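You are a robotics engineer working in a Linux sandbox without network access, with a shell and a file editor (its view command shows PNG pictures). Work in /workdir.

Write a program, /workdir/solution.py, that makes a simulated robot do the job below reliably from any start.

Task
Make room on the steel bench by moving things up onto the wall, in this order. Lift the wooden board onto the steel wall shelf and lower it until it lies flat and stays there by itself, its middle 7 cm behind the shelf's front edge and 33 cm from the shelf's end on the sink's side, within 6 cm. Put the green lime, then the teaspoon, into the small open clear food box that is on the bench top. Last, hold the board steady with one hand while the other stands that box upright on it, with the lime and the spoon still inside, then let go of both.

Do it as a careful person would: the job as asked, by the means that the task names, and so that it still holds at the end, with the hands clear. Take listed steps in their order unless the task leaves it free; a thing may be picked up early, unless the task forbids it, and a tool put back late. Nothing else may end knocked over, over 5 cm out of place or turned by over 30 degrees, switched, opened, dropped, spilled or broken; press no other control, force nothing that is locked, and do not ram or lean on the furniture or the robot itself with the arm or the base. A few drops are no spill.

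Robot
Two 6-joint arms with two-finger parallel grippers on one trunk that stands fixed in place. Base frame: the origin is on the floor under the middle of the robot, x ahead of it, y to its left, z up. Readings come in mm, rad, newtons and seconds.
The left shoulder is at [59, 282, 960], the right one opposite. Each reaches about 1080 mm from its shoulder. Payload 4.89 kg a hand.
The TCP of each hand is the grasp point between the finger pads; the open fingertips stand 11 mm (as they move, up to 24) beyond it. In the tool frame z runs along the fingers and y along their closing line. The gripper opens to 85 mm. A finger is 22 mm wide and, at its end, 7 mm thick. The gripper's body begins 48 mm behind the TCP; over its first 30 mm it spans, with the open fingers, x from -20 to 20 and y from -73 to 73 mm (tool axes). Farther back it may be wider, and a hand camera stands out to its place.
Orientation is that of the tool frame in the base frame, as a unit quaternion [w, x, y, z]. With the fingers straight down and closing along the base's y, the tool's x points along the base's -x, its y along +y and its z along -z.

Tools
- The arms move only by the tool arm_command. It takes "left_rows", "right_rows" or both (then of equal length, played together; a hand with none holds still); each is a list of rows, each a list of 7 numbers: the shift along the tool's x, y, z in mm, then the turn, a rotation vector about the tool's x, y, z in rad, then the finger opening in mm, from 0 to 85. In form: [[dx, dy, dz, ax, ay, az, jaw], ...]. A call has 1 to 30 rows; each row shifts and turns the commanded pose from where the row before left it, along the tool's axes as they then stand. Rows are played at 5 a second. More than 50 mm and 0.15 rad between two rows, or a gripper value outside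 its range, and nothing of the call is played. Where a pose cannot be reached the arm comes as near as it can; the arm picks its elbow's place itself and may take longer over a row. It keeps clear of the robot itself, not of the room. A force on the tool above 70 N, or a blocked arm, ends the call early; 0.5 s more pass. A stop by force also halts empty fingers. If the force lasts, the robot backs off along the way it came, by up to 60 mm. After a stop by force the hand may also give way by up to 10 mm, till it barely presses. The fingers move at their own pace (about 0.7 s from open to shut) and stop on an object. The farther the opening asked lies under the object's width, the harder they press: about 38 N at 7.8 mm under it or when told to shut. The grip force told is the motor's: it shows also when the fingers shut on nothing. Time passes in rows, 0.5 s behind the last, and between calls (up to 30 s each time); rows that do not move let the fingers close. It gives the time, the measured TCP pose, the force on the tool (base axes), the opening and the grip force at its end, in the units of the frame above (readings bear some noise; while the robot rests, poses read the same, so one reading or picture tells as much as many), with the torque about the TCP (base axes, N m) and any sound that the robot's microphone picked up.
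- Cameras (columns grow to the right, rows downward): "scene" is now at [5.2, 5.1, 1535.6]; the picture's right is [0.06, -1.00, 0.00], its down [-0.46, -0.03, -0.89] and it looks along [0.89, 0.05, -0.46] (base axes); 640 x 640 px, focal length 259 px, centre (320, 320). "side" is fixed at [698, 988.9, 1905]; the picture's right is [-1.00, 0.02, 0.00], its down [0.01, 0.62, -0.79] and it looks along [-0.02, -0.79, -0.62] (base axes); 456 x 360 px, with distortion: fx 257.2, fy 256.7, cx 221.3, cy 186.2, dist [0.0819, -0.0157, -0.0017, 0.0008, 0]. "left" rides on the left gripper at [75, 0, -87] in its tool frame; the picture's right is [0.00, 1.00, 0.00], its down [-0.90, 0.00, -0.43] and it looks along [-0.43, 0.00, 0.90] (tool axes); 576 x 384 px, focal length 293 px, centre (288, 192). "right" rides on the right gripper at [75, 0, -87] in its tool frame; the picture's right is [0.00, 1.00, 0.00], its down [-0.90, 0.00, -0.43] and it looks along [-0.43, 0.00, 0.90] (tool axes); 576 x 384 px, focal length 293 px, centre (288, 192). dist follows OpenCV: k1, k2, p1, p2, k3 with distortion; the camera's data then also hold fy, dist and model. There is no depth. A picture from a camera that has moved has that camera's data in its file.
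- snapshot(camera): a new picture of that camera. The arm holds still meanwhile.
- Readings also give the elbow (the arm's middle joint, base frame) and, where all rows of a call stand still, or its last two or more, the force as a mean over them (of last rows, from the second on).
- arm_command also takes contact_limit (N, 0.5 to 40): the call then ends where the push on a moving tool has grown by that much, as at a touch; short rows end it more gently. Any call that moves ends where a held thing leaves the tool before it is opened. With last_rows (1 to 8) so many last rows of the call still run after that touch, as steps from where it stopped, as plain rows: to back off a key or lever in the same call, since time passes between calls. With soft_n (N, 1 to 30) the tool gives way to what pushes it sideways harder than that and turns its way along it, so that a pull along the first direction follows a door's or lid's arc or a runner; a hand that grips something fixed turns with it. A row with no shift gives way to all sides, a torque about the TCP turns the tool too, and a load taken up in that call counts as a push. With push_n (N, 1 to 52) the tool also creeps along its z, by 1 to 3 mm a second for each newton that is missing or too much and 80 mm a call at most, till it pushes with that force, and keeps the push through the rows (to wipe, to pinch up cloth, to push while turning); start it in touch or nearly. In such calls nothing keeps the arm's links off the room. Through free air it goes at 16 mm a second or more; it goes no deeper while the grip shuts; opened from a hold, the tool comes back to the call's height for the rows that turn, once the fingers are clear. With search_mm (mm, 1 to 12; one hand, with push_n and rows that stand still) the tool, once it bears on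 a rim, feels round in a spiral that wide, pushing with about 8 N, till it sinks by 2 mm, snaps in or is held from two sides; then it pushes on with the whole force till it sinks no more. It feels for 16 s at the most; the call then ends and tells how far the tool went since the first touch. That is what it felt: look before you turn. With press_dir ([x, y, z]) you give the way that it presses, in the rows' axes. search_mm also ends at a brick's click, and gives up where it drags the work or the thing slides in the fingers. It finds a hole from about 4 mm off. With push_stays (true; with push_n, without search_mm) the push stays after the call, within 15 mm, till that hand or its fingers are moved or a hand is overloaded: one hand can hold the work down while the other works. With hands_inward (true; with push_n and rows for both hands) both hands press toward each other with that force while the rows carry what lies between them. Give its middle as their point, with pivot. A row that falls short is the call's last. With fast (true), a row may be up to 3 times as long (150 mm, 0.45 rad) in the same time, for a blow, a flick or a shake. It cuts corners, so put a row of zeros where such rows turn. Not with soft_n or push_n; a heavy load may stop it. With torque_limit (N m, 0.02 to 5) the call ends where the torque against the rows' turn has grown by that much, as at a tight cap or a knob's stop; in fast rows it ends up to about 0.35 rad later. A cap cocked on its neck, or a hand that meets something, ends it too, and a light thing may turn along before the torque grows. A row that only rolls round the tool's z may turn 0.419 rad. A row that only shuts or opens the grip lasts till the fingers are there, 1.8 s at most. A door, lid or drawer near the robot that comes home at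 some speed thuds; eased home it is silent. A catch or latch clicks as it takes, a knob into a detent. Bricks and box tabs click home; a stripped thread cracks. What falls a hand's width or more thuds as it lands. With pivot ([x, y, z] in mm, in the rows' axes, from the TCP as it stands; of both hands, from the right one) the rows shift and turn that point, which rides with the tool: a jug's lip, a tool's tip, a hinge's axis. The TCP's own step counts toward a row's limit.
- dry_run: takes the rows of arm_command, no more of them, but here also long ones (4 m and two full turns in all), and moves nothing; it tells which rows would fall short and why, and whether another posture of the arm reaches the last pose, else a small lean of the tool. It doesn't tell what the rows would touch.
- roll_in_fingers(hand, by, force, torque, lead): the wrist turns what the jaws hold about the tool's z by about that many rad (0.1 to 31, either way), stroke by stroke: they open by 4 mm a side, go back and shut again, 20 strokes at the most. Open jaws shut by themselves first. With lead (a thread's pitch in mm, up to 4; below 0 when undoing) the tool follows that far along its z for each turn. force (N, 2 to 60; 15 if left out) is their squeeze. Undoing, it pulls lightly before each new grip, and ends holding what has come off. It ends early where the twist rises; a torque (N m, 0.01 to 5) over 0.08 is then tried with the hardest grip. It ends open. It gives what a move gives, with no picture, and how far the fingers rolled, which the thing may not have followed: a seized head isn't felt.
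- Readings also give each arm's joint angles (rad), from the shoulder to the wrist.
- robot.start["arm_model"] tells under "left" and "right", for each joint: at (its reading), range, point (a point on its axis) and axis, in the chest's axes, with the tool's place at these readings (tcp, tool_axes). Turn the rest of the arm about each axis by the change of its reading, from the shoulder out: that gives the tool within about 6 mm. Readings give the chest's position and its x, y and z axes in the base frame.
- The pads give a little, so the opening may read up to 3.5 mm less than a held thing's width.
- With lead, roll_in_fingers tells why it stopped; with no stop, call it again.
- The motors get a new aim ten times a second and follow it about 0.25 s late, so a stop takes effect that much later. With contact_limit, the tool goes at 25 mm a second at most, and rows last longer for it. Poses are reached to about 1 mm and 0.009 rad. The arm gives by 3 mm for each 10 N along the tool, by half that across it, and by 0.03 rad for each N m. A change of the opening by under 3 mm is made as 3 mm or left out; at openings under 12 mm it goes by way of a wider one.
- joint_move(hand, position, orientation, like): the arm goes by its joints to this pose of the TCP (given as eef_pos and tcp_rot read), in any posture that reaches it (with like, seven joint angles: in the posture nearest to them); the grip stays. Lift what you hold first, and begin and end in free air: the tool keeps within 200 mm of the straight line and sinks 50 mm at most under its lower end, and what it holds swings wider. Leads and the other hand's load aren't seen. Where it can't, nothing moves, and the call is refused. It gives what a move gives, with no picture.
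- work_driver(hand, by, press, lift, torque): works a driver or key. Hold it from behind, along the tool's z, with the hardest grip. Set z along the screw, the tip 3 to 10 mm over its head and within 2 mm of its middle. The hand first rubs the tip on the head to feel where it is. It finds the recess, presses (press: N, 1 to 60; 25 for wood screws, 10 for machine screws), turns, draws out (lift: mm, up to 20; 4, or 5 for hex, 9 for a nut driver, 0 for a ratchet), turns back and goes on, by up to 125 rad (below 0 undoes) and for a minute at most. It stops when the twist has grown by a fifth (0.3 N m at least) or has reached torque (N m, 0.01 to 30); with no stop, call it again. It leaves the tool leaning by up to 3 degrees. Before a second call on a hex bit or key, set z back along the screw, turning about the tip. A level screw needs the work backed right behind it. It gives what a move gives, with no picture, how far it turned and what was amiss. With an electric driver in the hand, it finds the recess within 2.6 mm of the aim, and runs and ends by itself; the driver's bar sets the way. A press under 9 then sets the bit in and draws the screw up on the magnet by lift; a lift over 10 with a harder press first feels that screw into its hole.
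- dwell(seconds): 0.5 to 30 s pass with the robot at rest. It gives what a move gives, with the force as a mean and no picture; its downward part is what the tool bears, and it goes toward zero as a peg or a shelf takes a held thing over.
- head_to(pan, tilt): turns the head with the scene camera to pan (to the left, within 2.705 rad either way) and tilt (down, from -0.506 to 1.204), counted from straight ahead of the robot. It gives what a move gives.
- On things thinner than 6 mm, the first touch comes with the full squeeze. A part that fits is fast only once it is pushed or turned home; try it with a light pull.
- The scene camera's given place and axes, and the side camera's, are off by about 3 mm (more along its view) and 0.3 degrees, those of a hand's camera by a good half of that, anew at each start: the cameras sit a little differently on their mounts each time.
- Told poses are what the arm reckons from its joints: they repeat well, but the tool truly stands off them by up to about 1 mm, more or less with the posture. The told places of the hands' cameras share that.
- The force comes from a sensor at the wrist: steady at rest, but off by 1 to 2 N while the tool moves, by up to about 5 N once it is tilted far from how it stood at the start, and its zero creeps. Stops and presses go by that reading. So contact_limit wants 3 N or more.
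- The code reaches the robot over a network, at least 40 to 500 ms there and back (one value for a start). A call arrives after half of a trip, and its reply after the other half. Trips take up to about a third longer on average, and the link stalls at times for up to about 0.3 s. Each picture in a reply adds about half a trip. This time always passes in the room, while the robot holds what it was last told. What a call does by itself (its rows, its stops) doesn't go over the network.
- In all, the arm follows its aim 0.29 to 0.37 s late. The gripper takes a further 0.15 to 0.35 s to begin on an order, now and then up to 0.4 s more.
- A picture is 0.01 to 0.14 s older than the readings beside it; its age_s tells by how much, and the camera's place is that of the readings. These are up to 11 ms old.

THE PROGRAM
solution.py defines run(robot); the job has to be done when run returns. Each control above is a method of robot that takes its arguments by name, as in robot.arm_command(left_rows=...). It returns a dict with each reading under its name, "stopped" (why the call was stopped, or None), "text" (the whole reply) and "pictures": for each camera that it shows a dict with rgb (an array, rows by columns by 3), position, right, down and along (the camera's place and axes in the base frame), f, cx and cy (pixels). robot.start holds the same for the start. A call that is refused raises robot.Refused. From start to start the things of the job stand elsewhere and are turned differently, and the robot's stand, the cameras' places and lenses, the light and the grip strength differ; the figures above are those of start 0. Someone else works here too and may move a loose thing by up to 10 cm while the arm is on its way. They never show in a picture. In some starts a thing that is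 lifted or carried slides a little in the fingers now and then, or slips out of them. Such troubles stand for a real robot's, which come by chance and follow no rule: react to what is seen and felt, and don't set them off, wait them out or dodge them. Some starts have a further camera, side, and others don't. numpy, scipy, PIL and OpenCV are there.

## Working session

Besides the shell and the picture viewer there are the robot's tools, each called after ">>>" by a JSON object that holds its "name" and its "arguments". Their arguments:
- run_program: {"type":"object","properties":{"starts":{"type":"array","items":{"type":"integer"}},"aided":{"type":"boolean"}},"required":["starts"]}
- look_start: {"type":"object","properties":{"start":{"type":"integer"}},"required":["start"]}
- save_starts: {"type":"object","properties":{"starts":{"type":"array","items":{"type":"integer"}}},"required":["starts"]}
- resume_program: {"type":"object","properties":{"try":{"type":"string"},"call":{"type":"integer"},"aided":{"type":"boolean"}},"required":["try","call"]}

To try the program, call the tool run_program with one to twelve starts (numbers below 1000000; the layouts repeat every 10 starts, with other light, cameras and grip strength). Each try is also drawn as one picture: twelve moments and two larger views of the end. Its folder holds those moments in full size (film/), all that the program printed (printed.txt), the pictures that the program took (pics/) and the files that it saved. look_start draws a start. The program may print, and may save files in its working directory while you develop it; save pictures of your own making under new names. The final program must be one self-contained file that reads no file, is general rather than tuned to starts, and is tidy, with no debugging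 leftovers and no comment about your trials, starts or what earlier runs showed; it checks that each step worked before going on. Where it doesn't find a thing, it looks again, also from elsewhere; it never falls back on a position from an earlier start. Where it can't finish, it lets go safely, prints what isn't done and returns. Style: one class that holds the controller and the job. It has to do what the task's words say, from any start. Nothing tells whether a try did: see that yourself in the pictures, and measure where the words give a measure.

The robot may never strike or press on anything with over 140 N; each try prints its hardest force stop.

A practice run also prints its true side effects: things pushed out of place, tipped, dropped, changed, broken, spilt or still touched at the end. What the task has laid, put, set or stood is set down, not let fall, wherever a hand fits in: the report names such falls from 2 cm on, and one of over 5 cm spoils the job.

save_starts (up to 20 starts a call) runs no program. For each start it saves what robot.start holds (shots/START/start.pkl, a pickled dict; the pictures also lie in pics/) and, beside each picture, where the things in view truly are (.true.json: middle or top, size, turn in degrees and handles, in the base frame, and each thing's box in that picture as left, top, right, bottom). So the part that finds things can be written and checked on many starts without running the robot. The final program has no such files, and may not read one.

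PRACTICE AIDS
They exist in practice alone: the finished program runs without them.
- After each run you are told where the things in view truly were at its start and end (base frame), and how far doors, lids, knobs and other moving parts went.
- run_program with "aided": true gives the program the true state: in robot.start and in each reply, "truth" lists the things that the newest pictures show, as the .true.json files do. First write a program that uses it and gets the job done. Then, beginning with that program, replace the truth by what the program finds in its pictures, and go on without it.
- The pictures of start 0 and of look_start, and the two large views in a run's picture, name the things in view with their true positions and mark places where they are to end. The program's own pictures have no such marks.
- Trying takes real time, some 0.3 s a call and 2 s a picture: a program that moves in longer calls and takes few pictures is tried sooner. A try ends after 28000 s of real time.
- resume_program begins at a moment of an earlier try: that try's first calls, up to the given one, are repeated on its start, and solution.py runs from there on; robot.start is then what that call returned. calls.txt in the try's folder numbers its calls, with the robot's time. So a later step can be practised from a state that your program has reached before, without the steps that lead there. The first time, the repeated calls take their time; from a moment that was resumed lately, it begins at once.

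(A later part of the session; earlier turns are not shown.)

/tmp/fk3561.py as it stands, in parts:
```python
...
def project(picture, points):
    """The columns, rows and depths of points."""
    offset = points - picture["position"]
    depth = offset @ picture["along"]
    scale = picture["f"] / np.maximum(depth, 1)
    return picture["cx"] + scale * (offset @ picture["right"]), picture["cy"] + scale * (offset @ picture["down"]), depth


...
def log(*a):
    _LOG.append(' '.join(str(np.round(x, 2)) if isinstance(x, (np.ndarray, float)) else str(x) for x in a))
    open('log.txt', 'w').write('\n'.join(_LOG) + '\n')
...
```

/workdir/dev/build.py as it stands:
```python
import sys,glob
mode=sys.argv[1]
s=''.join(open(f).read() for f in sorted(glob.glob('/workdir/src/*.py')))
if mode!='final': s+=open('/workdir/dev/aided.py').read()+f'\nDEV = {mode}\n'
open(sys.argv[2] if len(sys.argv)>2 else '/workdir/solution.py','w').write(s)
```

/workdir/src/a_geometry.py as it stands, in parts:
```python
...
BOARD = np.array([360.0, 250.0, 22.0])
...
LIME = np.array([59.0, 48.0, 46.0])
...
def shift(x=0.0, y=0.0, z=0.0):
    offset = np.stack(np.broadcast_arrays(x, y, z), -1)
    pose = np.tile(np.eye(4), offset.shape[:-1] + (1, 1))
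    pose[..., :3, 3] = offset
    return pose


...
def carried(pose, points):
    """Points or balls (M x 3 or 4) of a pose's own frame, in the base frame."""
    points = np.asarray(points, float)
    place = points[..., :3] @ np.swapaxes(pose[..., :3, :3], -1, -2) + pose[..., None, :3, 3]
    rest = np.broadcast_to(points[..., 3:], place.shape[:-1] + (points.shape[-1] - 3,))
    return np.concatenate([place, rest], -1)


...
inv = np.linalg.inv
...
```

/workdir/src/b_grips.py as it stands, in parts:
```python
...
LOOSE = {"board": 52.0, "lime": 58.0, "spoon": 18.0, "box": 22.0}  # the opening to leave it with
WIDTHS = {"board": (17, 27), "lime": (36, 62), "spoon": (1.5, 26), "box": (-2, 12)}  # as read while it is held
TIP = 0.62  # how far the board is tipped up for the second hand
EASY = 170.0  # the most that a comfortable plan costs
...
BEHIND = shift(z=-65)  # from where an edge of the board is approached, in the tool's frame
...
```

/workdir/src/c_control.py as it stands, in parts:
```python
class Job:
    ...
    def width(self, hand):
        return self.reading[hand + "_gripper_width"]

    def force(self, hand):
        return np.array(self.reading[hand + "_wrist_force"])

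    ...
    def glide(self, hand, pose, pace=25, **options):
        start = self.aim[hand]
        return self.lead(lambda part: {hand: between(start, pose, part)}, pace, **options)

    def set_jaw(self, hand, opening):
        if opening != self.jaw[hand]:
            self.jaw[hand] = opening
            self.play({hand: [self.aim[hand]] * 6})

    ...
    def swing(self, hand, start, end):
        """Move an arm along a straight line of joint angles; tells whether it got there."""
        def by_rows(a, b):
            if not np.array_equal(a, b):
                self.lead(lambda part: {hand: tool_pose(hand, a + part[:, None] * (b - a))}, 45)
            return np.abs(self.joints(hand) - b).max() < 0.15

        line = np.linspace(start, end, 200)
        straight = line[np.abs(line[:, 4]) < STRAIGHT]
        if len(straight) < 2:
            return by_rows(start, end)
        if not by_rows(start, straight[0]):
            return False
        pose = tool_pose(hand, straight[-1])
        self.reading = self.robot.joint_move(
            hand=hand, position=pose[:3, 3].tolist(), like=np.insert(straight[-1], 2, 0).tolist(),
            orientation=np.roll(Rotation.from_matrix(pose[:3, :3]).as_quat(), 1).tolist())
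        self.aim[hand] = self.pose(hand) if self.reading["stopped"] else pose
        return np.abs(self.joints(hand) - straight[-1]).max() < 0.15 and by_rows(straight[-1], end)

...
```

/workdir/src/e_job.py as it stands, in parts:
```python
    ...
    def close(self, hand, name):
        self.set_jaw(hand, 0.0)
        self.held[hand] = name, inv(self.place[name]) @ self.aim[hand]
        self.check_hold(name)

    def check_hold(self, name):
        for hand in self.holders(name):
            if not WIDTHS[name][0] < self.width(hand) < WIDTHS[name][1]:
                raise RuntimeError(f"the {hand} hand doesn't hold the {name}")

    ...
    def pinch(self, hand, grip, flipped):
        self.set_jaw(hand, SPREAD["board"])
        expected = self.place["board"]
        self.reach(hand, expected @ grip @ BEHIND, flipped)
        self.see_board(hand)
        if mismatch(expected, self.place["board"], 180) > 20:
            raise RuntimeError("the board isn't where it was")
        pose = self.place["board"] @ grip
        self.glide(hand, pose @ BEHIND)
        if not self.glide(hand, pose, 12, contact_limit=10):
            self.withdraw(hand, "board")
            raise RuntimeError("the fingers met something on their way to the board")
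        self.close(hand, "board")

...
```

```bash
cd /workdir; python - <<'E'
import re
p='src/e_job.py'; s=open(p).read()
s=s.replace('''        self.set_jaw(hand, 0.0)
        self.held[hand]''','''        """Shut the fingers on a thing; on the lime only step by step, as a full squeeze would bruise it."""
        for opening in np.arange(53.0, WIDTHS[name][0], -3.5) if name == "lime" else [0.0]:
            self.set_jaw(hand, opening)
            if self.squeeze(hand) > GENTLE:
                break
        self.held[hand]''')
s=s.replace('''            if not WIDTHS[name][0] < self.width(hand) < WIDTHS[name][1]:''','''            if not WIDTHS[name][0] < self.width(hand) < WIDTHS[name][1] or self.squeeze(hand) < 2:''')
s=s.replace('''        self.glide(hand, pose @ BEHIND)
        if not self.glide(hand, pose, 12, contact_limit=10):''','''        if not self.glide(hand, pose @ BEHIND):
            raise RuntimeError(f"the {hand} hand didn't get in front of the board")
        if not self.glide(hand, pose, 12, contact_limit=10):''')
open(p,'w').write(s)
p='src/c_control.py'; s=open(p).read()
s=s.replace('''    def force(self, hand):''','''    def squeeze(self, hand):
        return self.reading[hand + "_grasp_force"]

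    def force(self, hand):''')
open(p,'w').write(s)
p='src/b_grips.py'; s=open(p).read()
s=s.replace('"box": (-2, 12)}','"box": (3, 14)}').replace('TIP = 0.62','GENTLE = 7.0  # N; a squeeze that holds the lime\nTIP = 0.62')
open(p,'w').write(s)
E
python dev/build.py Aided
```

```text
(no output)
```

>>> {"name": "run_program", "arguments": {"starts": [111,112,114,115,117,118], "aided": true}}

```text
start 111: the program ran to its end; ended at 428 s after 159 calls; force stops 0; side effects: none; picture: runs/016_start111/film.png
truly, at the start (base frame, mm): wooden board middle [410.0, -117.0, 911.0], turned 180.0 degrees; wall shelf top top [746.0, 70.0, 1410.0], turned -90.0 degrees; lime middle [407.0, -376.0, 923.0], turned -113.0 degrees; food box middle [470.0, 118.0, 930.0], turned 136.0 degrees; teaspoon middle [421.0, 521.0, 907.0], turned -24.0 degrees; board top [410.0, -117.0, 922.0], turned 180.0 degrees; blender lid middle [648.0, 520.0, 1262.0], turned -90.0 degrees; blender jug middle [648.0, 495.0, 1153.0], turned -90.0 degrees; chilli jar middle [698.0, 260.0, 1460.0], turned -69.0 degrees; paprika jar middle [698.0, 330.0, 1460.0], turned -76.0 degrees; pestle middle [675.0, 174.0, 994.0], turned -94.0 degrees; oregano jar middle [698.0, 400.0, 1460.0], turned -83.0 degrees; blender drive middle [648.0, 520.0, 1046.0], turned to -0.0 degrees (shut 0.0, open 180.0); lid middle [698.0, 260.0, 1504.0], turned -69.0 degrees; lid middle [698.0, 330.0, 1504.0], turned -76.0 degrees; blender speed dial middle [555.0, 520.0, 985.0], turned to 0.0 degrees (shut 0.0, open 120.0)
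truly, at the end (base frame, mm): wooden board middle [671.0, -100.0, 1421.0], turned 180.0 degrees; wall shelf top top [746.0, 70.0, 1410.0], turned -90.0 degrees; lime middle [614.0, -106.0, 1459.0], turned -98.0 degrees; food box middle [636.0, -116.0, 1462.0], turned 157.0 degrees; teaspoon middle [641.0, -116.0, 1470.0], turned -25.0 degrees; board top [671.0, -100.0, 1432.0], turned 180.0 degrees; blender lid middle [648.0, 520.0, 1262.0], turned -90.0 degrees; blender jug middle [648.0, 495.0, 1153.0], turned -90.0 degrees; blender speed dial middle [555.0, 520.0, 985.0], turned to 0.0 degrees (shut 0.0, open 120.0); blender middle [648.0, 520.0, 975.0], turned -90.0 degrees; cumin jar middle [698.0, 470.0, 1460.0], turned -90.0 degrees; oregano jar middle [698.0, 400.0, 1460.0], turned -83.0 degrees; lid middle [698.0, 470.0, 1504.0], turned -90.0 degrees; paprika jar middle [698.0, 330.0, 1460.0], turned -76.0 degrees; lid middle [698.0, 400.0, 1504.0], turned -83.0 degrees
truly, parts that move: blender drive turns from 0 (shut) to 180 (open) degrees: -0 at the start, -0 to -0 on the way, -0 at the end; blender speed dial turns from 0 (shut) to 120 (open) degrees: 0 at the start, 0 to 0 on the way, 0 at the end

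start 112: the program ran to its end; ended at 460 s after 174 calls; force stops 0; side effects: none; picture: runs/016_start112/film.png
truly, at the start (base frame, mm): wooden board middle [360.0, -117.0, 911.0], turned 180.0 degrees; wall shelf top top [696.0, 70.0, 1410.0], turned -90.0 degrees; lime middle [547.0, -421.0, 923.0], turned -88.0 degrees; food box middle [332.0, 157.0, 930.0], turned 75.0 degrees; teaspoon middle [406.0, 460.0, 907.0], turned -75.0 degrees; board top [360.0, -117.0, 922.0], turned 180.0 degrees; blender lid middle [598.0, 520.0, 1262.0], turned -90.0 degrees; blender jug middle [598.0, 495.0, 1153.0], turned -90.0 degrees; chilli jar middle [648.0, 260.0, 1460.0], turned -69.0 degrees; paprika jar middle [648.0, 330.0, 1460.0], turned -76.0 degrees; pestle middle [625.0, 174.0, 994.0], turned -94.0 degrees; blender speed dial middle [505.0, 520.0, 985.0], turned to 0.0 degrees (shut 0.0, open 120.0); oregano jar middle [648.0, 400.0, 1460.0], turned -83.0 degrees; lid middle [648.0, 260.0, 1504.0], turned -69.0 degrees; lid middle [648.0, 330.0, 1504.0], turned -76.0 degrees; cumin jar middle [648.0, 470.0, 1460.0], turned -90.0 degrees
truly, at the end (base frame, mm): wooden board middle [621.0, -102.0, 1421.0], turned 179.0 degrees; wall shelf top top [696.0, 70.0, 1410.0], turned -90.0 degrees; lime middle [612.0, -118.0, 1459.0], turned -92.0 degrees; food box middle [588.0, -117.0, 1462.0], turned -1.0 degrees; teaspoon middle [582.0, -111.0, 1469.0], turned -176.0 degrees; board top [621.0, -102.0, 1432.0], turned 179.0 degrees; blender lid middle [598.0, 520.0, 1262.0], turned -90.0 degrees; blender jug middle [598.0, 495.0, 1153.0], turned -90.0 degrees; blender speed dial middle [505.0, 520.0, 985.0], turned to 0.0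 degrees (shut 0.0, open 120.0); blender drive middle [598.0, 520.0, 1046.0], turned to -0.0 degrees (shut 0.0, open 180.0); cumin jar middle [648.0, 470.0, 1460.0], turned -90.0 degrees; blender middle [598.0, 520.0, 975.0], turned -90.0 degrees; oregano jar middle [648.0, 400.0, 1460.0], turned -83.0 degrees; lid middle [648.0, 470.0, 1504.0], turned -90.0 degrees; paprika jar middle [648.0, 330.0, 1460.0], turned -76.0 degrees; lid middle [648.0, 400.0, 1504.0], turned -83.0 degrees
truly, parts that move: blender speed dial turns from 0 (shut) to 120 (open) degrees: 0 at the start, 0 to 0 on the way, 0 at the end; blender drive turns from 0 (shut) to 180 (open) degrees: -0 at the start, -0 to -0 on the way, -0 at the end

start 114: the program ran to its end; ended at 450 s after 173 calls; force stops 0; side effects: none; picture: runs/016_start114/film.png
truly, at the start (base frame, mm): wooden board middle [410.0, -117.0, 911.0], turned 180.0 degrees; wall shelf top top [746.0, 70.0, 1410.0], turned -90.0 degrees; lime middle [560.0, -446.0, 923.0], turned -57.0 degrees; food box middle [557.0, 372.0, 930.0], turned -177.0 degrees; teaspoon middle [481.0, 157.0, 907.0], turned -129.0 degrees; board top [410.0, -117.0, 922.0], turned 180.0 degrees; blender lid middle [648.0, 520.0, 1262.0], turned -90.0 degrees; blender jug middle [648.0, 495.0, 1153.0], turned -90.0 degrees; chilli jar middle [698.0, 260.0, 1460.0], turned -69.0 degrees; paprika jar middle [698.0, 330.0, 1460.0], turned -76.0 degrees; pestle middle [675.0, 174.0, 994.0], turned -94.0 degrees; oregano jar middle [698.0, 400.0, 1460.0], turned -83.0 degrees; blender drive middle [648.0, 520.0, 1046.0], turned to -0.0 degrees (shut 0.0, open 180.0); lid middle [698.0, 260.0, 1504.0], turned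 -69.0 degrees; lid middle [698.0, 330.0, 1504.0], turned -76.0 degrees; blender speed dial middle [555.0, 520.0, 985.0], turned to 0.0 degrees (shut 0.0, open 120.0)
truly, at the end (base frame, mm): wooden board middle [672.0, -100.0, 1421.0], turned -180.0 degrees; wall shelf top top [746.0, 70.0, 1410.0], turned -90.0 degrees; lime middle [655.0, -117.0, 1459.0], turned -76.0 degrees; food box middle [635.0, -116.0, 1462.0], turned -180.0 degrees; teaspoon middle [628.0, -112.0, 1470.0], turned -176.0 degrees; board top [672.0, -100.0, 1432.0], turned -180.0 degrees; blender lid middle [648.0, 520.0, 1262.0], turned -90.0 degrees; blender jug middle [648.0, 495.0, 1153.0], turned -90.0 degrees; blender speed dial middle [555.0, 520.0, 985.0], turned to 0.0 degrees (shut 0.0, open 120.0); blender middle [648.0, 520.0, 975.0], turned -90.0 degrees; cumin jar middle [698.0, 470.0, 1460.0], turned -90.0 degrees; oregano jar middle [698.0, 400.0, 1460.0], turned -83.0 degrees; lid middle [698.0, 470.0, 1504.0], turned -90.0 degrees; paprika jar middle [698.0, 330.0, 1460.0], turned -76.0 degrees; lid middle [698.0, 400.0, 1504.0], turned -83.0 degrees
truly, parts that move: blender drive turns from 0 (shut) to 180 (open) degrees: -0 at the start, -0 to -0 on the way, -0 at the end; blender speed dial turns from 0 (shut) to 120 (open) degrees: 0 at the start, 0 to 0 on the way, 0 at the end

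start 115: the program ran to its end; ended at 521 s after 178 calls; force stops 0; side effects: none; picture: runs/016_start115/film.png
truly, at the start (base frame, mm): wooden board middle [410.0, -117.0, 911.0], turned 180.0 degrees; wall shelf top top [746.0, 70.0, 1410.0], turned -90.0 degrees; lime middle [331.0, -505.0, 923.0], turned 79.0 degrees; food box middle [464.0, 240.0, 930.0], turned 16.0 degrees; teaspoon middle [646.0, 355.0, 907.0], turned 35.0 degrees; board top [410.0, -117.0, 922.0], turned 180.0 degrees; blender lid middle [648.0, 520.0, 1262.0], turned -90.0 degrees; blender jug middle [648.0, 495.0, 1153.0], turned -90.0 degrees; chilli jar middle [698.0, 260.0, 1460.0], turned -69.0 degrees; paprika jar middle [698.0, 330.0, 1460.0], turned -76.0 degrees; pestle middle [675.0, 174.0, 994.0], turned -94.0 degrees; oregano jar middle [698.0, 400.0, 1460.0], turned -83.0 degrees; blender drive middle [648.0, 520.0, 1046.0], turned to -0.0 degrees (shut 0.0, open 180.0); lid middle [698.0, 260.0, 1504.0], turned -69.0 degrees; lid middle [698.0, 330.0, 1504.0], turned -76.0 degrees; blender speed dial middle [555.0, 520.0, 985.0], turned to 0.0 degrees (shut 0.0, open 120.0)
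truly, at the end (base frame, mm): wooden board middle [670.0, -101.0, 1421.0], turned 180.0 degrees; wall shelf top top [746.0, 70.0, 1410.0], turned -90.0 degrees; lime middle [659.0, -111.0, 1459.0], turned 103.0 degrees; food box middle [633.0, -112.0, 1462.0], turned 0.0 degrees; teaspoon middle [627.0, -116.0, 1469.0], turned -174.0 degrees; board top [670.0, -101.0, 1432.0], turned 180.0 degrees; blender lid middle [648.0, 520.0, 1262.0], turned -90.0 degrees; blender jug middle [648.0, 495.0, 1153.0], turned -90.0 degrees; blender speed dial middle [555.0, 520.0, 985.0], turned to 0.0 degrees (shut 0.0, open 120.0); blender middle [648.0, 520.0, 975.0], turned -90.0 degrees; cumin jar middle [698.0, 470.0, 1460.0], turned -90.0 degrees; oregano jar middle [698.0, 400.0, 1460.0], turned -83.0 degrees; lid middle [698.0, 470.0, 1504.0], turned -90.0 degrees; paprika jar middle [698.0, 330.0, 1460.0], turned -76.0 degrees; lid middle [698.0, 400.0, 1504.0], turned -83.0 degrees
truly, parts that move: blender drive turns from 0 (shut) to 180 (open) degrees: -0 at the start, -0 to -0 on the way, -0 at the end; blender speed dial turns from 0 (shut) to 120 (open) degrees: 0 at the start, 0 to 0 on the way, 0 at the end

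start 117: the program ran to its end; ended at 475 s after 177 calls; force stops 0; side effects: none; picture: runs/016_start117/film.png
truly, at the start (base frame, mm): wooden board middle [410.0, -117.0, 911.0], turned 180.0 degrees; wall shelf top top [746.0, 70.0, 1410.0], turned -90.0 degrees; lime middle [566.0, -315.0, 923.0], turned -45.0 degrees; food box middle [476.0, 176.0, 930.0], turned 179.0 degrees; teaspoon middle [490.0, 471.0, 907.0], turned -135.0 degrees; board top [410.0, -117.0, 922.0], turned 180.0 degrees; blender lid middle [648.0, 520.0, 1262.0], turned -90.0 degrees; blender jug middle [648.0, 495.0, 1153.0], turned -90.0 degrees; chilli jar middle [698.0, 260.0, 1460.0], turned -69.0 degrees; paprika jar middle [698.0, 330.0, 1460.0], turned -76.0 degrees; pestle middle [675.0, 174.0, 994.0], turned -94.0 degrees; oregano jar middle [698.0, 400.0, 1460.0], turned -83.0 degrees; blender drive middle [648.0, 520.0, 1046.0], turned to -0.0 degrees (shut 0.0, open 180.0); lid middle [698.0, 260.0, 1504.0], turned -69.0 degrees; lid middle [698.0, 330.0, 1504.0], turned -76.0 degrees; blender speed dial middle [555.0, 520.0, 985.0], turned to 0.0 degrees (shut 0.0, open 120.0)
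truly, at the end (base frame, mm): wooden board middle [670.0, -100.0, 1421.0], turned -180.0 degrees; wall shelf top top [746.0, 70.0, 1410.0], turned -90.0 degrees; lime middle [659.0, -114.0, 1459.0], turned -78.0 degrees; food box middle [635.0, -114.0, 1462.0], turned -180.0 degrees; teaspoon middle [630.0, -98.0, 1464.0], turned -164.0 degrees; board top [670.0, -100.0, 1432.0], turned -180.0 degrees; blender lid middle [648.0, 520.0, 1262.0], turned -90.0 degrees; blender jug middle [648.0, 495.0, 1153.0], turned -90.0 degrees; blender speed dial middle [555.0, 520.0, 985.0], turned to 0.0 degrees (shut 0.0, open 120.0); blender middle [648.0, 520.0, 975.0], turned -90.0 degrees; cumin jar middle [698.0, 470.0, 1460.0], turned -90.0 degrees; oregano jar middle [698.0, 400.0, 1460.0], turned -83.0 degrees; lid middle [698.0, 470.0, 1504.0], turned -90.0 degrees; paprika jar middle [698.0, 330.0, 1460.0], turned -76.0 degrees; lid middle [698.0, 400.0, 1504.0], turned -83.0 degrees
truly, parts that move: blender drive turns from 0 (shut) to 180 (open) degrees: -0 at the start, -0 to -0 on the way, -0 at the end; blender speed dial turns from 0 (shut) to 120 (open) degrees: 0 at the start, 0 to 0 on the way, 0 at the end

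start 118: the program ran to its end; ended at 539 s after 177 calls; force stops 0; side effects: none; picture: runs/016_start118/film.png
truly, at the start (base frame, mm): wooden board middle [460.0, -117.0, 911.0], turned 180.0 degrees; wall shelf top top [796.0, 70.0, 1410.0], turned -90.0 degrees; lime middle [448.0, -447.0, 923.0], turned -2.0 degrees; food box middle [467.0, 367.0, 930.0], turned -146.0 degrees; teaspoon middle [693.0, 327.0, 907.0], turned 26.0 degrees; board top [460.0, -117.0, 922.0], turned 180.0 degrees; blender lid middle [698.0, 520.0, 1262.0], turned -90.0 degrees; blender jug middle [698.0, 495.0, 1153.0], turned -90.0 degrees; chilli jar middle [748.0, 260.0, 1460.0], turned -69.0 degrees; paprika jar middle [748.0, 330.0, 1460.0], turned -76.0 degrees; pestle middle [725.0, 174.0, 994.0], turned -94.0 degrees; oregano jar middle [748.0, 400.0, 1460.0], turned -83.0 degrees; blender drive middle [698.0, 520.0, 1046.0], turned to -0.0 degrees (shut 0.0, open 180.0); blender speed dial middle [605.0, 520.0, 985.0], turned to 0.0 degrees (shut 0.0, open 120.0); lid middle [748.0, 260.0, 1504.0], turned -69.0 degrees; lid middle [748.0, 330.0, 1504.0], turned -76.0 degrees
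truly, at the end (base frame, mm): wooden board middle [720.0, -99.0, 1421.0], turned -179.0 degrees; wall shelf top top [796.0, 70.0, 1410.0], turned -90.0 degrees; lime middle [710.0, -112.0, 1459.0], turned 73.0 degrees; food box middle [684.0, -114.0, 1462.0], turned -177.0 degrees; teaspoon middle [678.0, -114.0, 1470.0], turned -177.0 degrees; board top [720.0, -99.0, 1432.0], turned -179.0 degrees; blender lid middle [698.0, 520.0, 1262.0], turned -90.0 degrees; blender speed dial middle [605.0, 520.0, 985.0], turned to 0.0 degrees (shut 0.0, open 120.0); blender jug middle [698.0, 495.0, 1153.0], turned -90.0 degrees; blender middle [698.0, 520.0, 975.0], turned -90.0 degrees; cumin jar middle [748.0, 470.0, 1460.0], turned -90.0 degrees
truly, parts that move: blender drive turns from 0 (shut) to 180 (open) degrees: -0 at the start, -0 to -0 on the way, -0 at the end; blender speed dial turns from 0 (shut) to 120 (open) degrees: 0 at the start, 0 to 0 on the way, 0 at the end
```

```bash
cd /workdir; for s in 111 112 114 115 117 118; do echo == $s; dev/lg runs/016_start$s/log.txt | grep -A5 "^close . lime" | grep -o "w[0-9.]* g[0-9.]*" | tr '\n' ' '; dev/lg runs/016_start$s/log.txt | grep -A1 "^close . board" | grep -o "g[0-9.]*$" | head -1; done; cat > dev/data.py <<'E'
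import pickle,glob,numpy as np,cv2,os
def runs():
    d={}
    for f in sorted(glob.glob('/workdir/runs/*/shots.pkl')):
        if int(f.split('/')[3][:3])>=13: d[f.split('/')[3]]=f
    return d
def load(k):
    f=[v for n,v in runs().items() if n.endswith(str(k))][-1]
    return pickle.load(open(f,'rb'))
def sheet(ims,path='/tmp/a.png',cols=3,w=400):
    ims=[cv2.resize(i if i.ndim==3 else np.dstack([i]*3),(w,int(w*i.shape[0]/i.shape[1])),interpolation=cv2.INTER_AREA) for i in ims]
    h=max(i.shape[0] for i in ims); ims=[np.pad(i,((0,h-i.shape[0]),(0,2),(0,0))) for i in ims]
    ims+= [np.zeros_like(ims[0])]*(-len(ims)%cols)
    cv2.imwrite(path,np.vstack([np.hstack(ims[k:k+cols]) for k in range(0,len(ims),cols)])[...,::-1])
E
python - <<'E'
import sys; sys.path.insert(0,'/workdir/dev')
from data import *
S=load(118)
for k,p in enumerate(S): print(k,p['camera'],p['by'][:3],p['held'],p['inside'])
def show(p):
    i=p['rgb'].copy(); c,_=cv2.findContours(p['free'],cv2.RETR_LIST,cv2.CHAIN_APPROX_NONE); cv2.drawContours(i,c,-1,(255,0,255),1); return i
sheet([show(p) for p in S[1:13]],cols=4,w=384)
E
du -sh runs
```

```text
== 111
w53.3 g0.0 w49.1 g0.0 w47.3 g3.0 w45.2 g9.9 w45.2 g10.2 g39.0
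== 112
w53.2 g0.1 w49.3 g0.0 w47.3 g1.8 w45.6 g7.6 w45.6 g8.3 g38.0
== 114
w52.8 g0.2 w49.5 g0.1 w47.2 g2.2 w46.0 g7.2 w46.0 g7.2 g20.6
== 115
w53.0 g0.1 w49.3 g0.1 w47.3 g1.9 w45.6 g8.3 w45.6 g8.5 g38.8
== 117
w53.3 g0.1 w49.3 g0.0 w47.2 g1.9 w45.4 g10.3 w45.4 g10.4 g39.7
== 118
w53.2 g0.0 w49.1 g0.1 w48.9 g1.8 w45.1 g10.4 w45.1 g10.7 g42.0
0 scene ['head_view', 'survey', 'run'] {} []
1 right ['hand_view', 'sweep', 'survey'] {} []
2 right ['hand_view', 'sweep', 'survey'] {} []
3 left ['hand_view', 'sweep', 'survey'] {} []
4 left ['hand_view', 'sweep', 'survey'] {} []
5 left ['hand_view', 'sweep', 'survey'] {} []
6 left ['hand_view', 'survey', 'run'] {} []
7 left ['hand_view', 'survey', 'run'] {} []
8 left ['hand_view', 'survey', 'run'] {} []
9 left ['hand_view', 'survey', 'run'] {} []
10 left ['hand_view', 'survey', 'run'] {} []
11 right ['hand_view', 'survey', 'run'] {} []
12 right ['hand_view', 'survey', 'run'] {} []
13 scene ['head_view', 'see_board', 'pinch'] {} []
14 right ['see_board', 'pinch', 'lift_board'] {} []
15 scene ['head_view', 'see_board', 'pinch'] {'right': 'board'} []
16 left ['see_board', 'pinch', 'lift_board'] {'right': 'board'} []
17 scene ['head_view', 'see_board', 'run'] {} []
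18 left ['take', 'fetch_box', 'run'] {} []
19 right ['take', 'put_in_box', 'run'] {} []
20 right ['see_inside', 'put_in_box', 'run'] {} []
21 left ['take', 'put_in_box', 'run'] {} ['lime']
22 left ['see_inside', 'put_in_box', 'run'] {} ['lime']
23 scene ['head_view', 'see_board', 'pinch'] {} ['lime', 'spoon']
24 left ['see_board', 'pinch', 'stand_box'] {} ['lime', 'spoon']
25 right ['take', 'stand_box', 'run'] {'left': 'board'} ['lime', 'spoon']
26 right ['run', 'run', 'run'] {} ['lime', 'spoon']
27 scene ['head_view', 'see_board', 'run'] {} ['lime', 'spoon']
904M	runs
```

View /tmp/a.png

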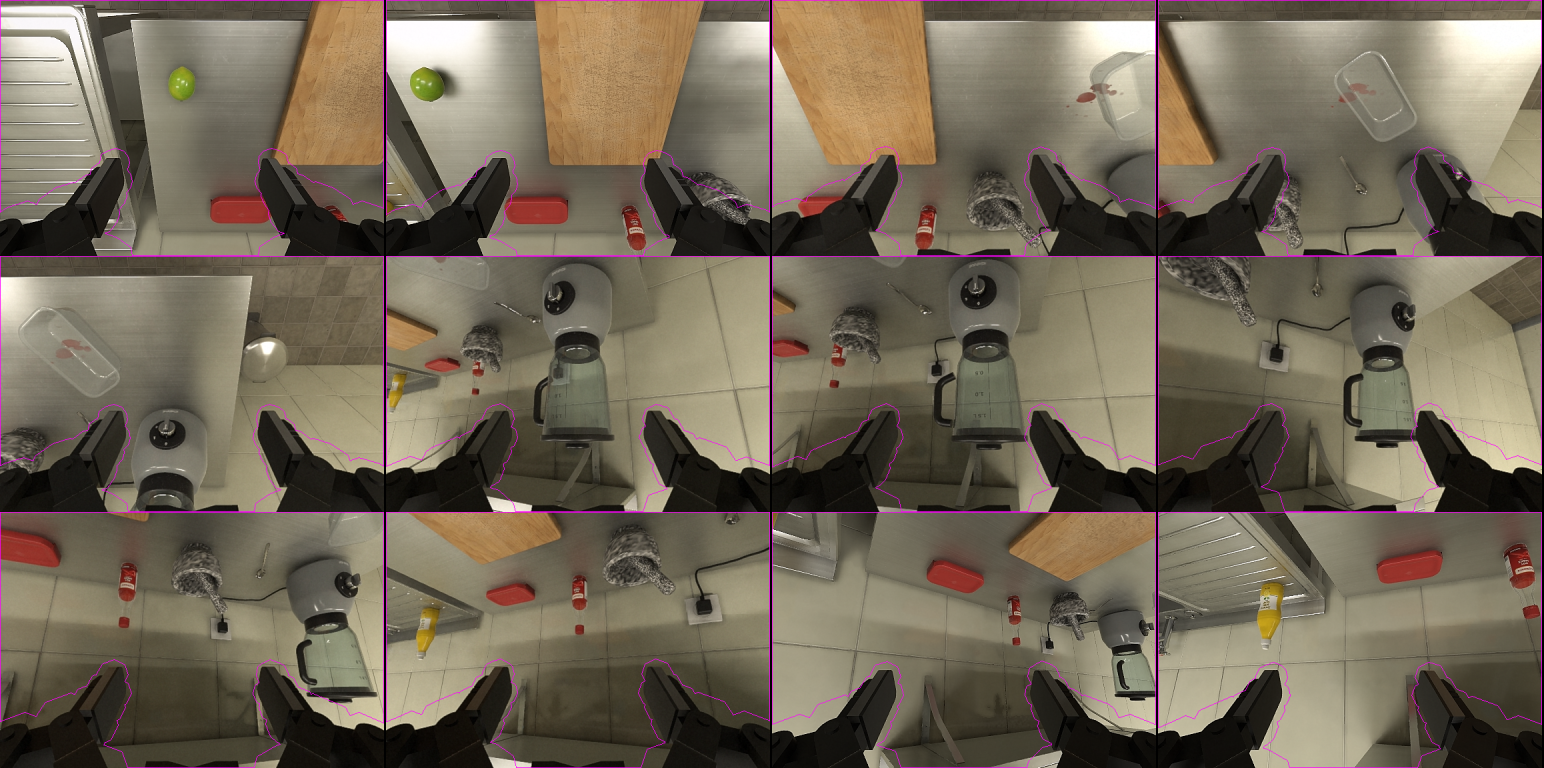

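```bash
cd /workdir; python - <<'E'
import sys; sys.path.insert(0,'/workdir/dev')
from data import *
def show(p):
    i=p['rgb'].copy(); c,_=cv2.findContours(p['free'],cv2.RETR_LIST,cv2.CHAIN_APPROX_NONE); cv2.drawContours(i,c,-1,(255,0,255),1); return i
sheet([show(load(k)[0]) for k in (110,111,112,113,116,119)],cols=3,w=520)
S=load(118)
sheet([show(S[k]) for k in (14,16,18,19,20,21,22,24,25,26)]+[show(S[k])[100:527] for k in (13,15,17,23,27)],'/tmp/b.png',cols=4,w=390)
E
```

```text
(no output)
```

View /tmp/a.png

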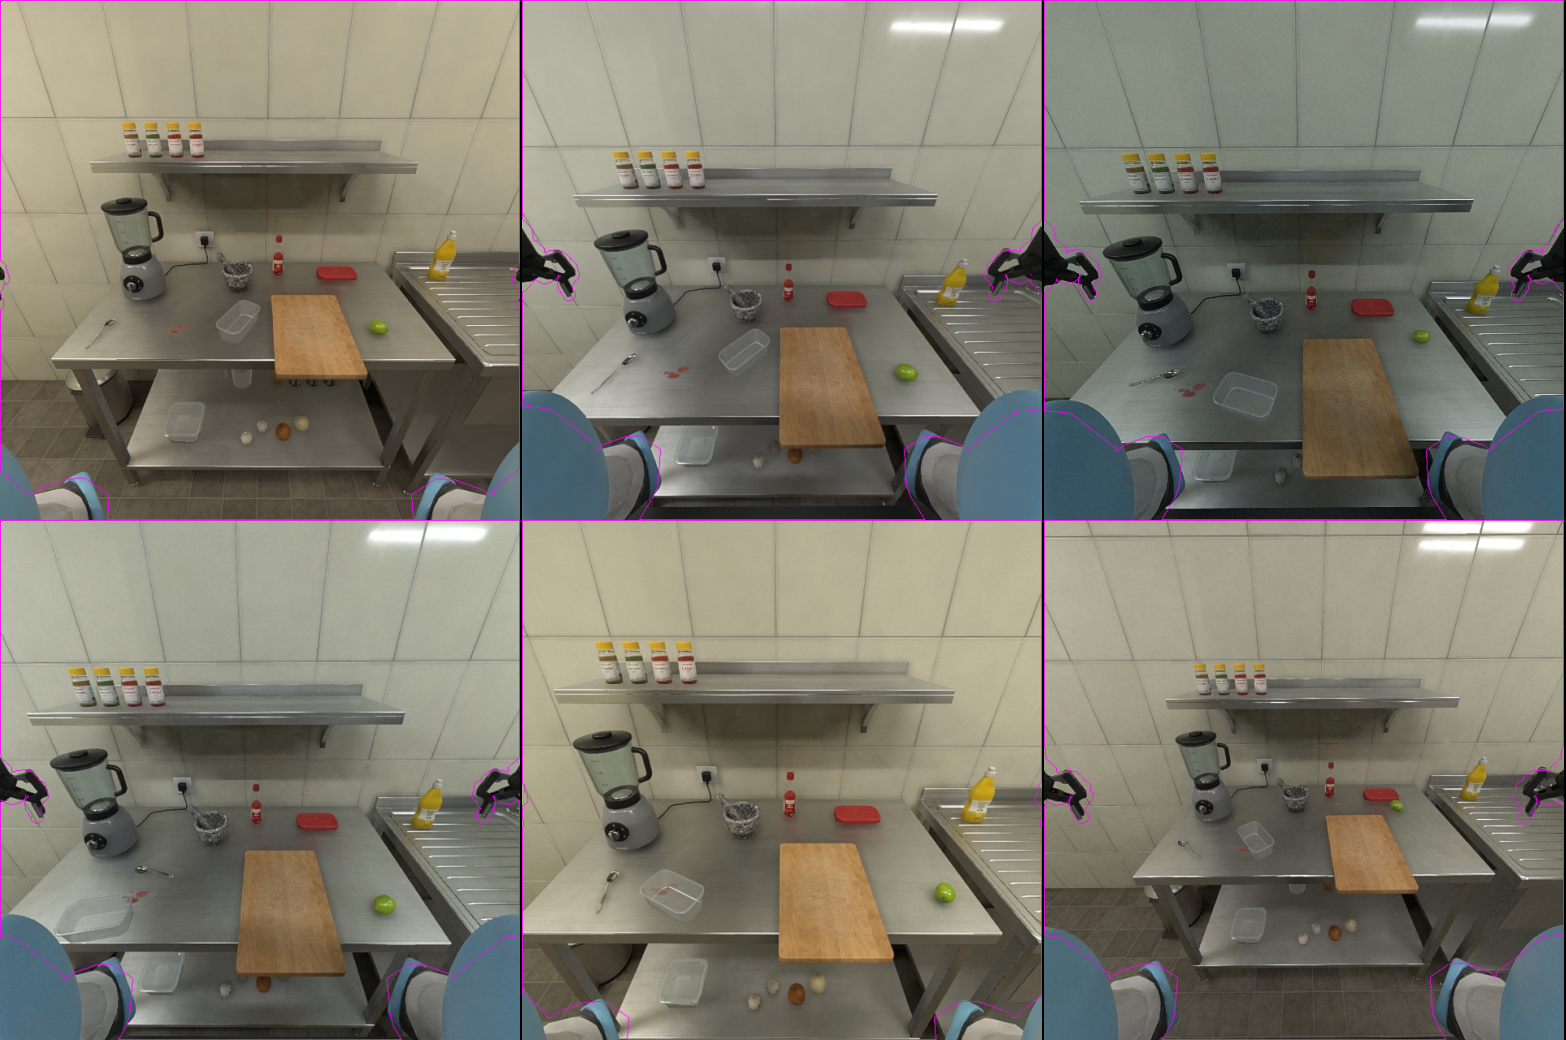

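View /tmp/b.png

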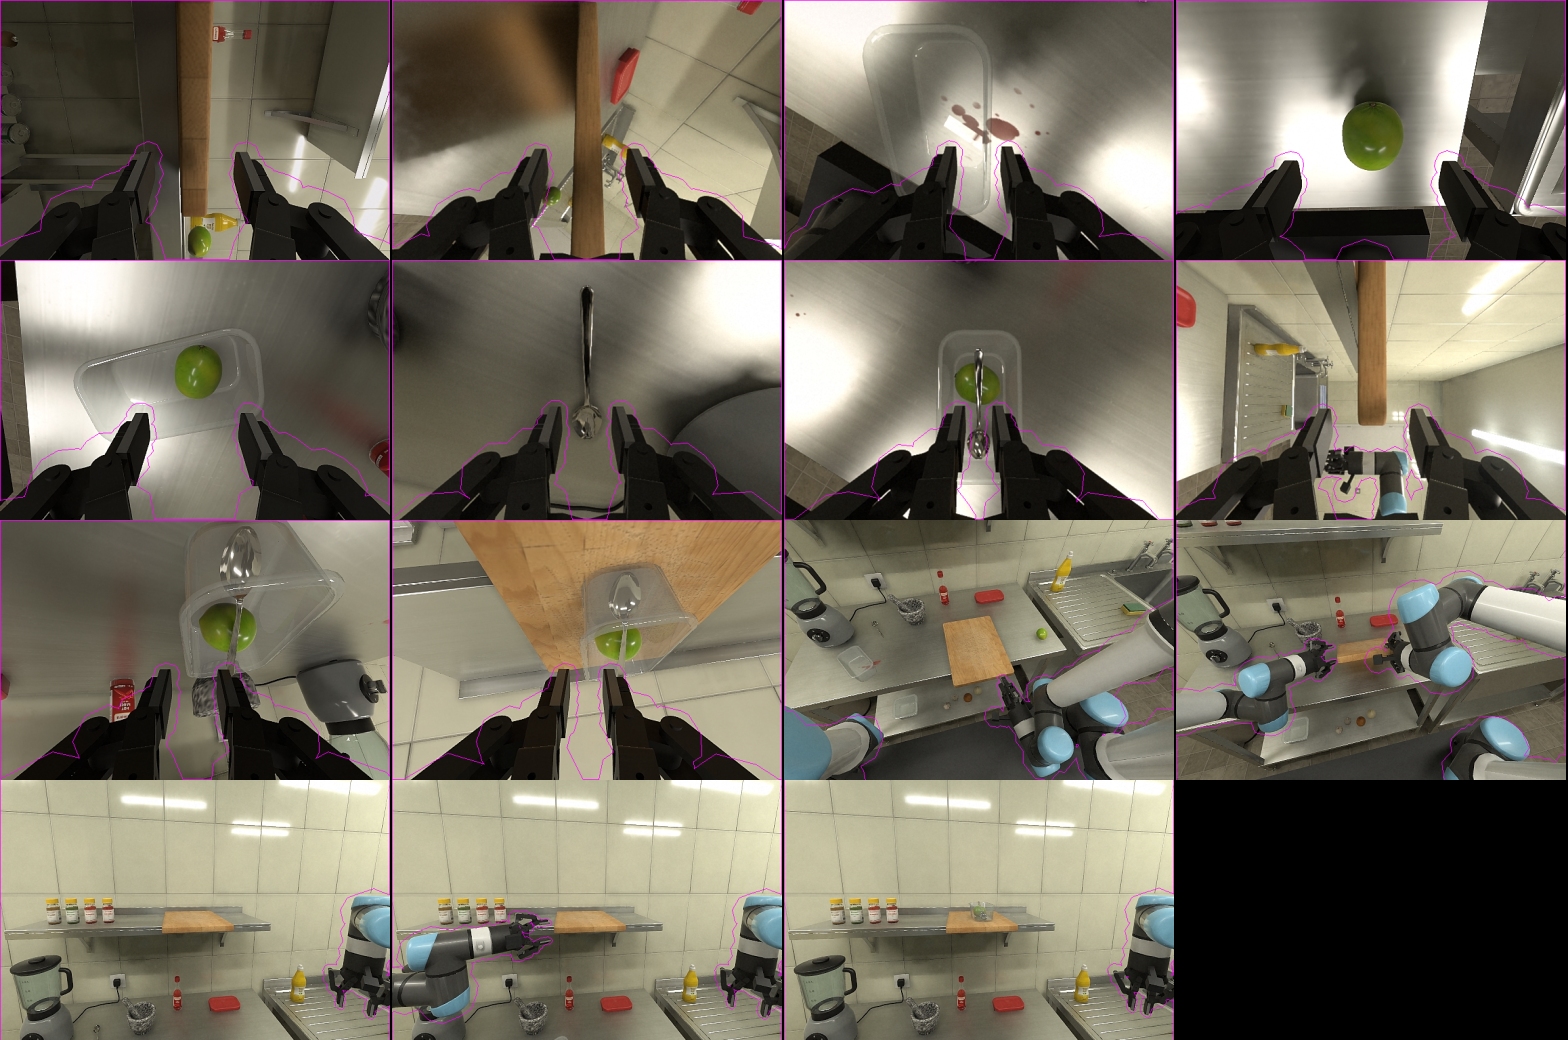

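```bash
cd /workdir; cat >> dev/data.py <<'E'
def src():
    g={}
    exec(''.join(open(f).read() for f in sorted(glob.glob('/workdir/src/*.py'))),g); return g
TRUE = {'board': 'wooden board', 'lime': 'lime', 'box': 'food box', 'spoon': 'teaspoon'}
def truth(g,name,p):
    t=p['truth'].get(TRUE[name])
    if t is None: return None
    size={'board':g['BOARD'],'lime':g['LIME'],'box':g['BOX'],'spoon':g['SPOON']}[name]
    yaw=np.radians(t['yaw'])
    if name=='board': yaw=g['wrapped'](yaw,np.pi)
    rise=-np.radians(t['tilt']) if name=='board' and t['tilt']>5 else 0
    return g['posed']([*t['centre'],yaw,rise])@g['shift'](z=-size[2]/2)
def starts():
    return sorted({int(n.split('start')[1]) for n in runs()})
E
cat > /tmp/c.py <<'E'
import sys; sys.path.insert(0,'/workdir/dev')
from data import *
g=src(); globals().update({k:v for k,v in g.items() if not k.startswith('__')})
print(load(110)[1]['truth']['teaspoon'], load(110)[1]['truth']['food box'], {k:type(v).__name__ for k,v in load(110)[1].items()})
H={k:np.zeros((400,400)) for k in ('board','lime','else')}
for k in starts():
  for p in load(k):
    h,w=p['free'].shape; v,u=np.mgrid[:h,:w]
    rays=p['along']+((u+.5-p['cx'])/p['f'])[...,None]*np.array(p['right'])+((v+.5-p['cy'])/p['f'])[...,None]*np.array(p['down']); rays/=np.linalg.norm(rays,axis=-1,keepdims=True)
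    L=np.log(cv2.blur(p['rgb'].astype('f4'),(3,3))+8); r=L[...,0]-L[...,1]; b=L[...,2]-L[...,1]
    rest=p['free']>0
    for n in ('board','lime'):
        T=truth(g,n,p)
        if T is None: 
            rest[:]=False; continue
        size=BOARD if n=='board' else LIME
        o=(inv(T)@np.r_[p['position'],1])[:3]-[0,0,size[2]/2]; d=rays@T[:3,:3]
        if n=='board':
            m=np.max([ (np.abs(nn@o)-np.abs(nn)@size/2)/np.linalg.norm(nn,axis=-1) for nn in (np.cross(d,e) for e in np.eye(3))],0)
        else:
            dd=d/size; m=(np.linalg.norm(np.cross(dd,o/size*2),axis=-1)/np.linalg.norm(dd,axis=-1)-1)*24
        m[d@o>0]=99
        s=(m<-5)&(p['free']>0); rest&=m>8
        if s.sum()>20: H[n]+=np.histogram2d(b[s],r[s],400,[[-2.4,.6],[-1.2,1.8]])[0]/s.sum()
    if rest.any(): H['else']+=np.histogram2d(b[rest],r[rest],400,[[-2.4,.6],[-1.2,1.8]])[0]/rest.sum()
im=np.dstack([np.clip(np.log1p(H[k]/H[k].sum()*3e5)*40,0,255) for k in ('else','lime','board')]).astype('u1'); im=cv2.resize(im,(800,800),interpolation=0)
for x in np.arange(-1,1.8,.25): X=int((x+1.2)/3*800); cv2.line(im,(X,0),(X,800),(70,70,70)); cv2.putText(im,f'{x:.2f}',(X,12),0,.35,(255,255,255))
for y in np.arange(-2.25,.6,.25): Y=int((y+2.4)/3*800); cv2.line(im,(0,Y),(800,Y),(70,70,70)); cv2.putText(im,f'{y:.2f}',(0,Y),0,.35,(255,255,255))
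cv2.imwrite('/tmp/a.png',im)
E
python /tmp/c.py
```

```text
{'name': 'teaspoon', 'centre': [651.0, 523.0, 907.0], 'size': [140.0, 29.0, 14.0], 'yaw': -11.0, 'tilt': 0, 'foot_top_z': [900.0, 914.0], 'handles': [[632.0, 526.0, 907.0]]} {'name': 'food box', 'centre': [675.0, 69.0, 930.0], 'size': [162.0, 90.0, 61.0], 'yaw': -30.0, 'tilt': 0, 'foot_top_z': [900.0, 961.0]} {'position': 'ndarray', 'right': 'ndarray', 'down': 'ndarray', 'along': 'ndarray', 'f': 'float', 'cx': 'float', 'cy': 'float', 'age_s': 'float', 'rgb': 'ndarray', 'free': 'ndarray', 'truth': 'dict', 'camera': 'str', 'by': 'list', 'place': 'dict', 'held': 'dict', 'clock': 'float', 'inside': 'list', 'arms': 'dict'}
```

View /tmp/a.png

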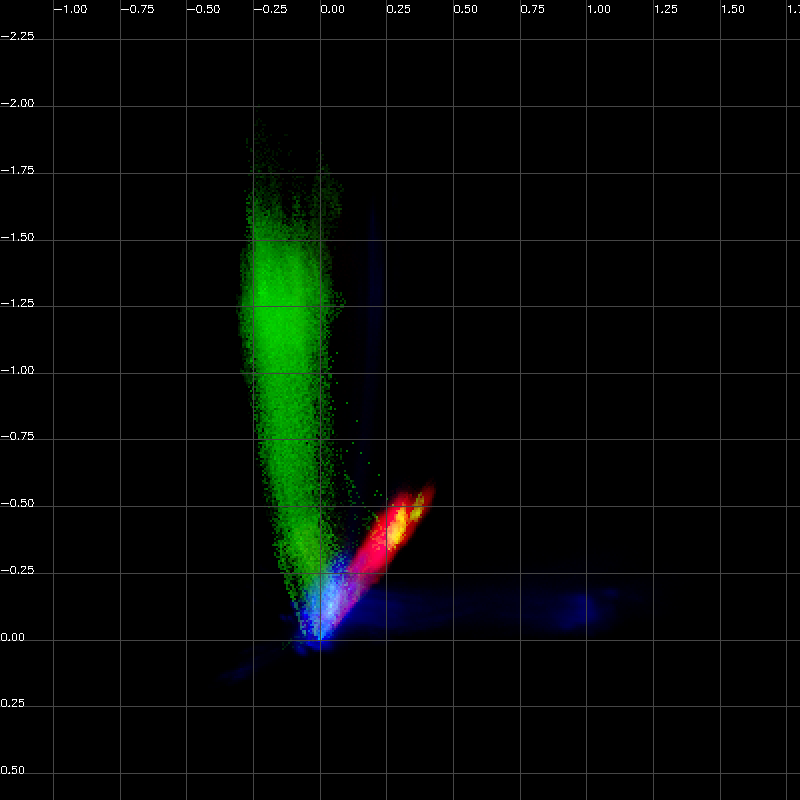

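```bash
cd /workdir; cat > /tmp/c.py <<'E'
import sys; sys.path.insert(0,'/workdir/dev')
from data import *
g=src(); globals().update({k:v for k,v in g.items() if not k.startswith('__')})
def flat(p,T,nx,ny,c,ch=None):
    y,x=np.mgrid[-ny:ny+1,-nx:nx+1]*c
    u,v,d=project(p,carried(T,np.stack([x,y,0*x],-1)))
    L=np.log(p['rgb'].astype('f4').mean(-1)+10)
    m=lambda a:cv2.remap(a,(u-.5).astype('f4'),(v-.5).astype('f4'),1)
    return m(L),(m(p['free'].astype('f4'))>.99)&(d>0),d[ny,nx]
out=[]
for n,z,nx,ny in (('box',61,200,130),('spoon',7,200,130)):
  A=np.zeros((2*ny+1,2*nx+1),complex); W=np.zeros(A.shape); M=W.copy(); ex=[]
  for k in starts():
    for p in load(k):
        T=truth(g,n,p)
        if T is None or p['camera']=='scene' or p['inside'] or not ('sweep' in p['by'] or p['by'][0]=='take'): continue
        I,ok,d=flat(p,T@shift(z=z),nx,ny,.5)
        if ok.mean()<.6: continue
        ok=cv2.erode(ok.astype('u1'),np.ones((9,9)))>0
        J=cv2.GaussianBlur(I,None,1.2); G=(cv2.Sobel(J,5,1,0)+1j*cv2.Sobel(J,5,0,1))/8/.5
        A+=ok*G*G/(abs(G)**2+.02**2); W+=ok; M+=ok*(I-np.median(I[ok])); ex.append((I-np.median(I[ok]))*ok)
  A/=W+1e-9; M/=W+1e-9; print(n,len(ex))
  out+=[np.clip(abs(A)*255,0,255).astype('u1'),np.clip(128+M*400,0,255).astype('u1')]+[np.clip(128+e*200,0,255).astype('u1') for e in ex[::len(ex)//6][:6]]
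  if n=='box':
    print('y',np.round(abs(A[:,nx-40:nx+40].mean(1))[ny+56:ny+104:2],2)); print('x',np.round(abs(A[ny-20:ny+20].mean(0))[nx+130:nx+178:2],2)); 
    print('-y',np.round(abs(A[::-1,nx-40:nx+40].mean(1))[ny+56:ny+104:2],2)); print('-x',np.round(abs(A[ny-20:ny+20,::-1].mean(0))[nx+130:nx+178:2],2)); 
    print('diag',np.round([abs(A[ny+50+i,nx+122+i]) for i in range(10,40)],2))
sheet(out,cols=4,w=401)
E
python /tmp/c.py
```

```text
box 33
y [0.08 0.06 0.04 0.04 0.05 0.03 0.03 0.03 0.06 0.14 0.29 0.36 0.38 0.48
 0.53 0.47 0.53 0.48 0.46 0.41 0.3  0.16 0.07 0.06]
x [0.02 0.02 0.03 0.03 0.03 0.05 0.08 0.12 0.15 0.23 0.3  0.38 0.5  0.47
 0.48 0.56 0.6  0.53 0.45 0.24 0.12 0.05 0.03 0.03]
-y [0.03 0.05 0.06 0.06 0.05 0.05 0.11 0.17 0.26 0.25 0.27 0.34 0.42 0.46
 0.56 0.56 0.57 0.48 0.39 0.26 0.18 0.1  0.04 0.04]
-x [0.03 0.02 0.03 0.05 0.08 0.08 0.08 0.15 0.15 0.23 0.41 0.56 0.52 0.52
 0.55 0.59 0.58 0.39 0.21 0.1  0.07 0.02 0.03 0.04]
diag [0.1  0.06 0.13 0.2  0.21 0.21 0.23 0.32 0.34 0.46 0.53 0.48 0.46 0.4
 0.42 0.48 0.45 0.44 0.35 0.28 0.21 0.13 0.1  0.1  0.04 0.06 0.06 0.09
 0.1  0.11]
spoon 20
```

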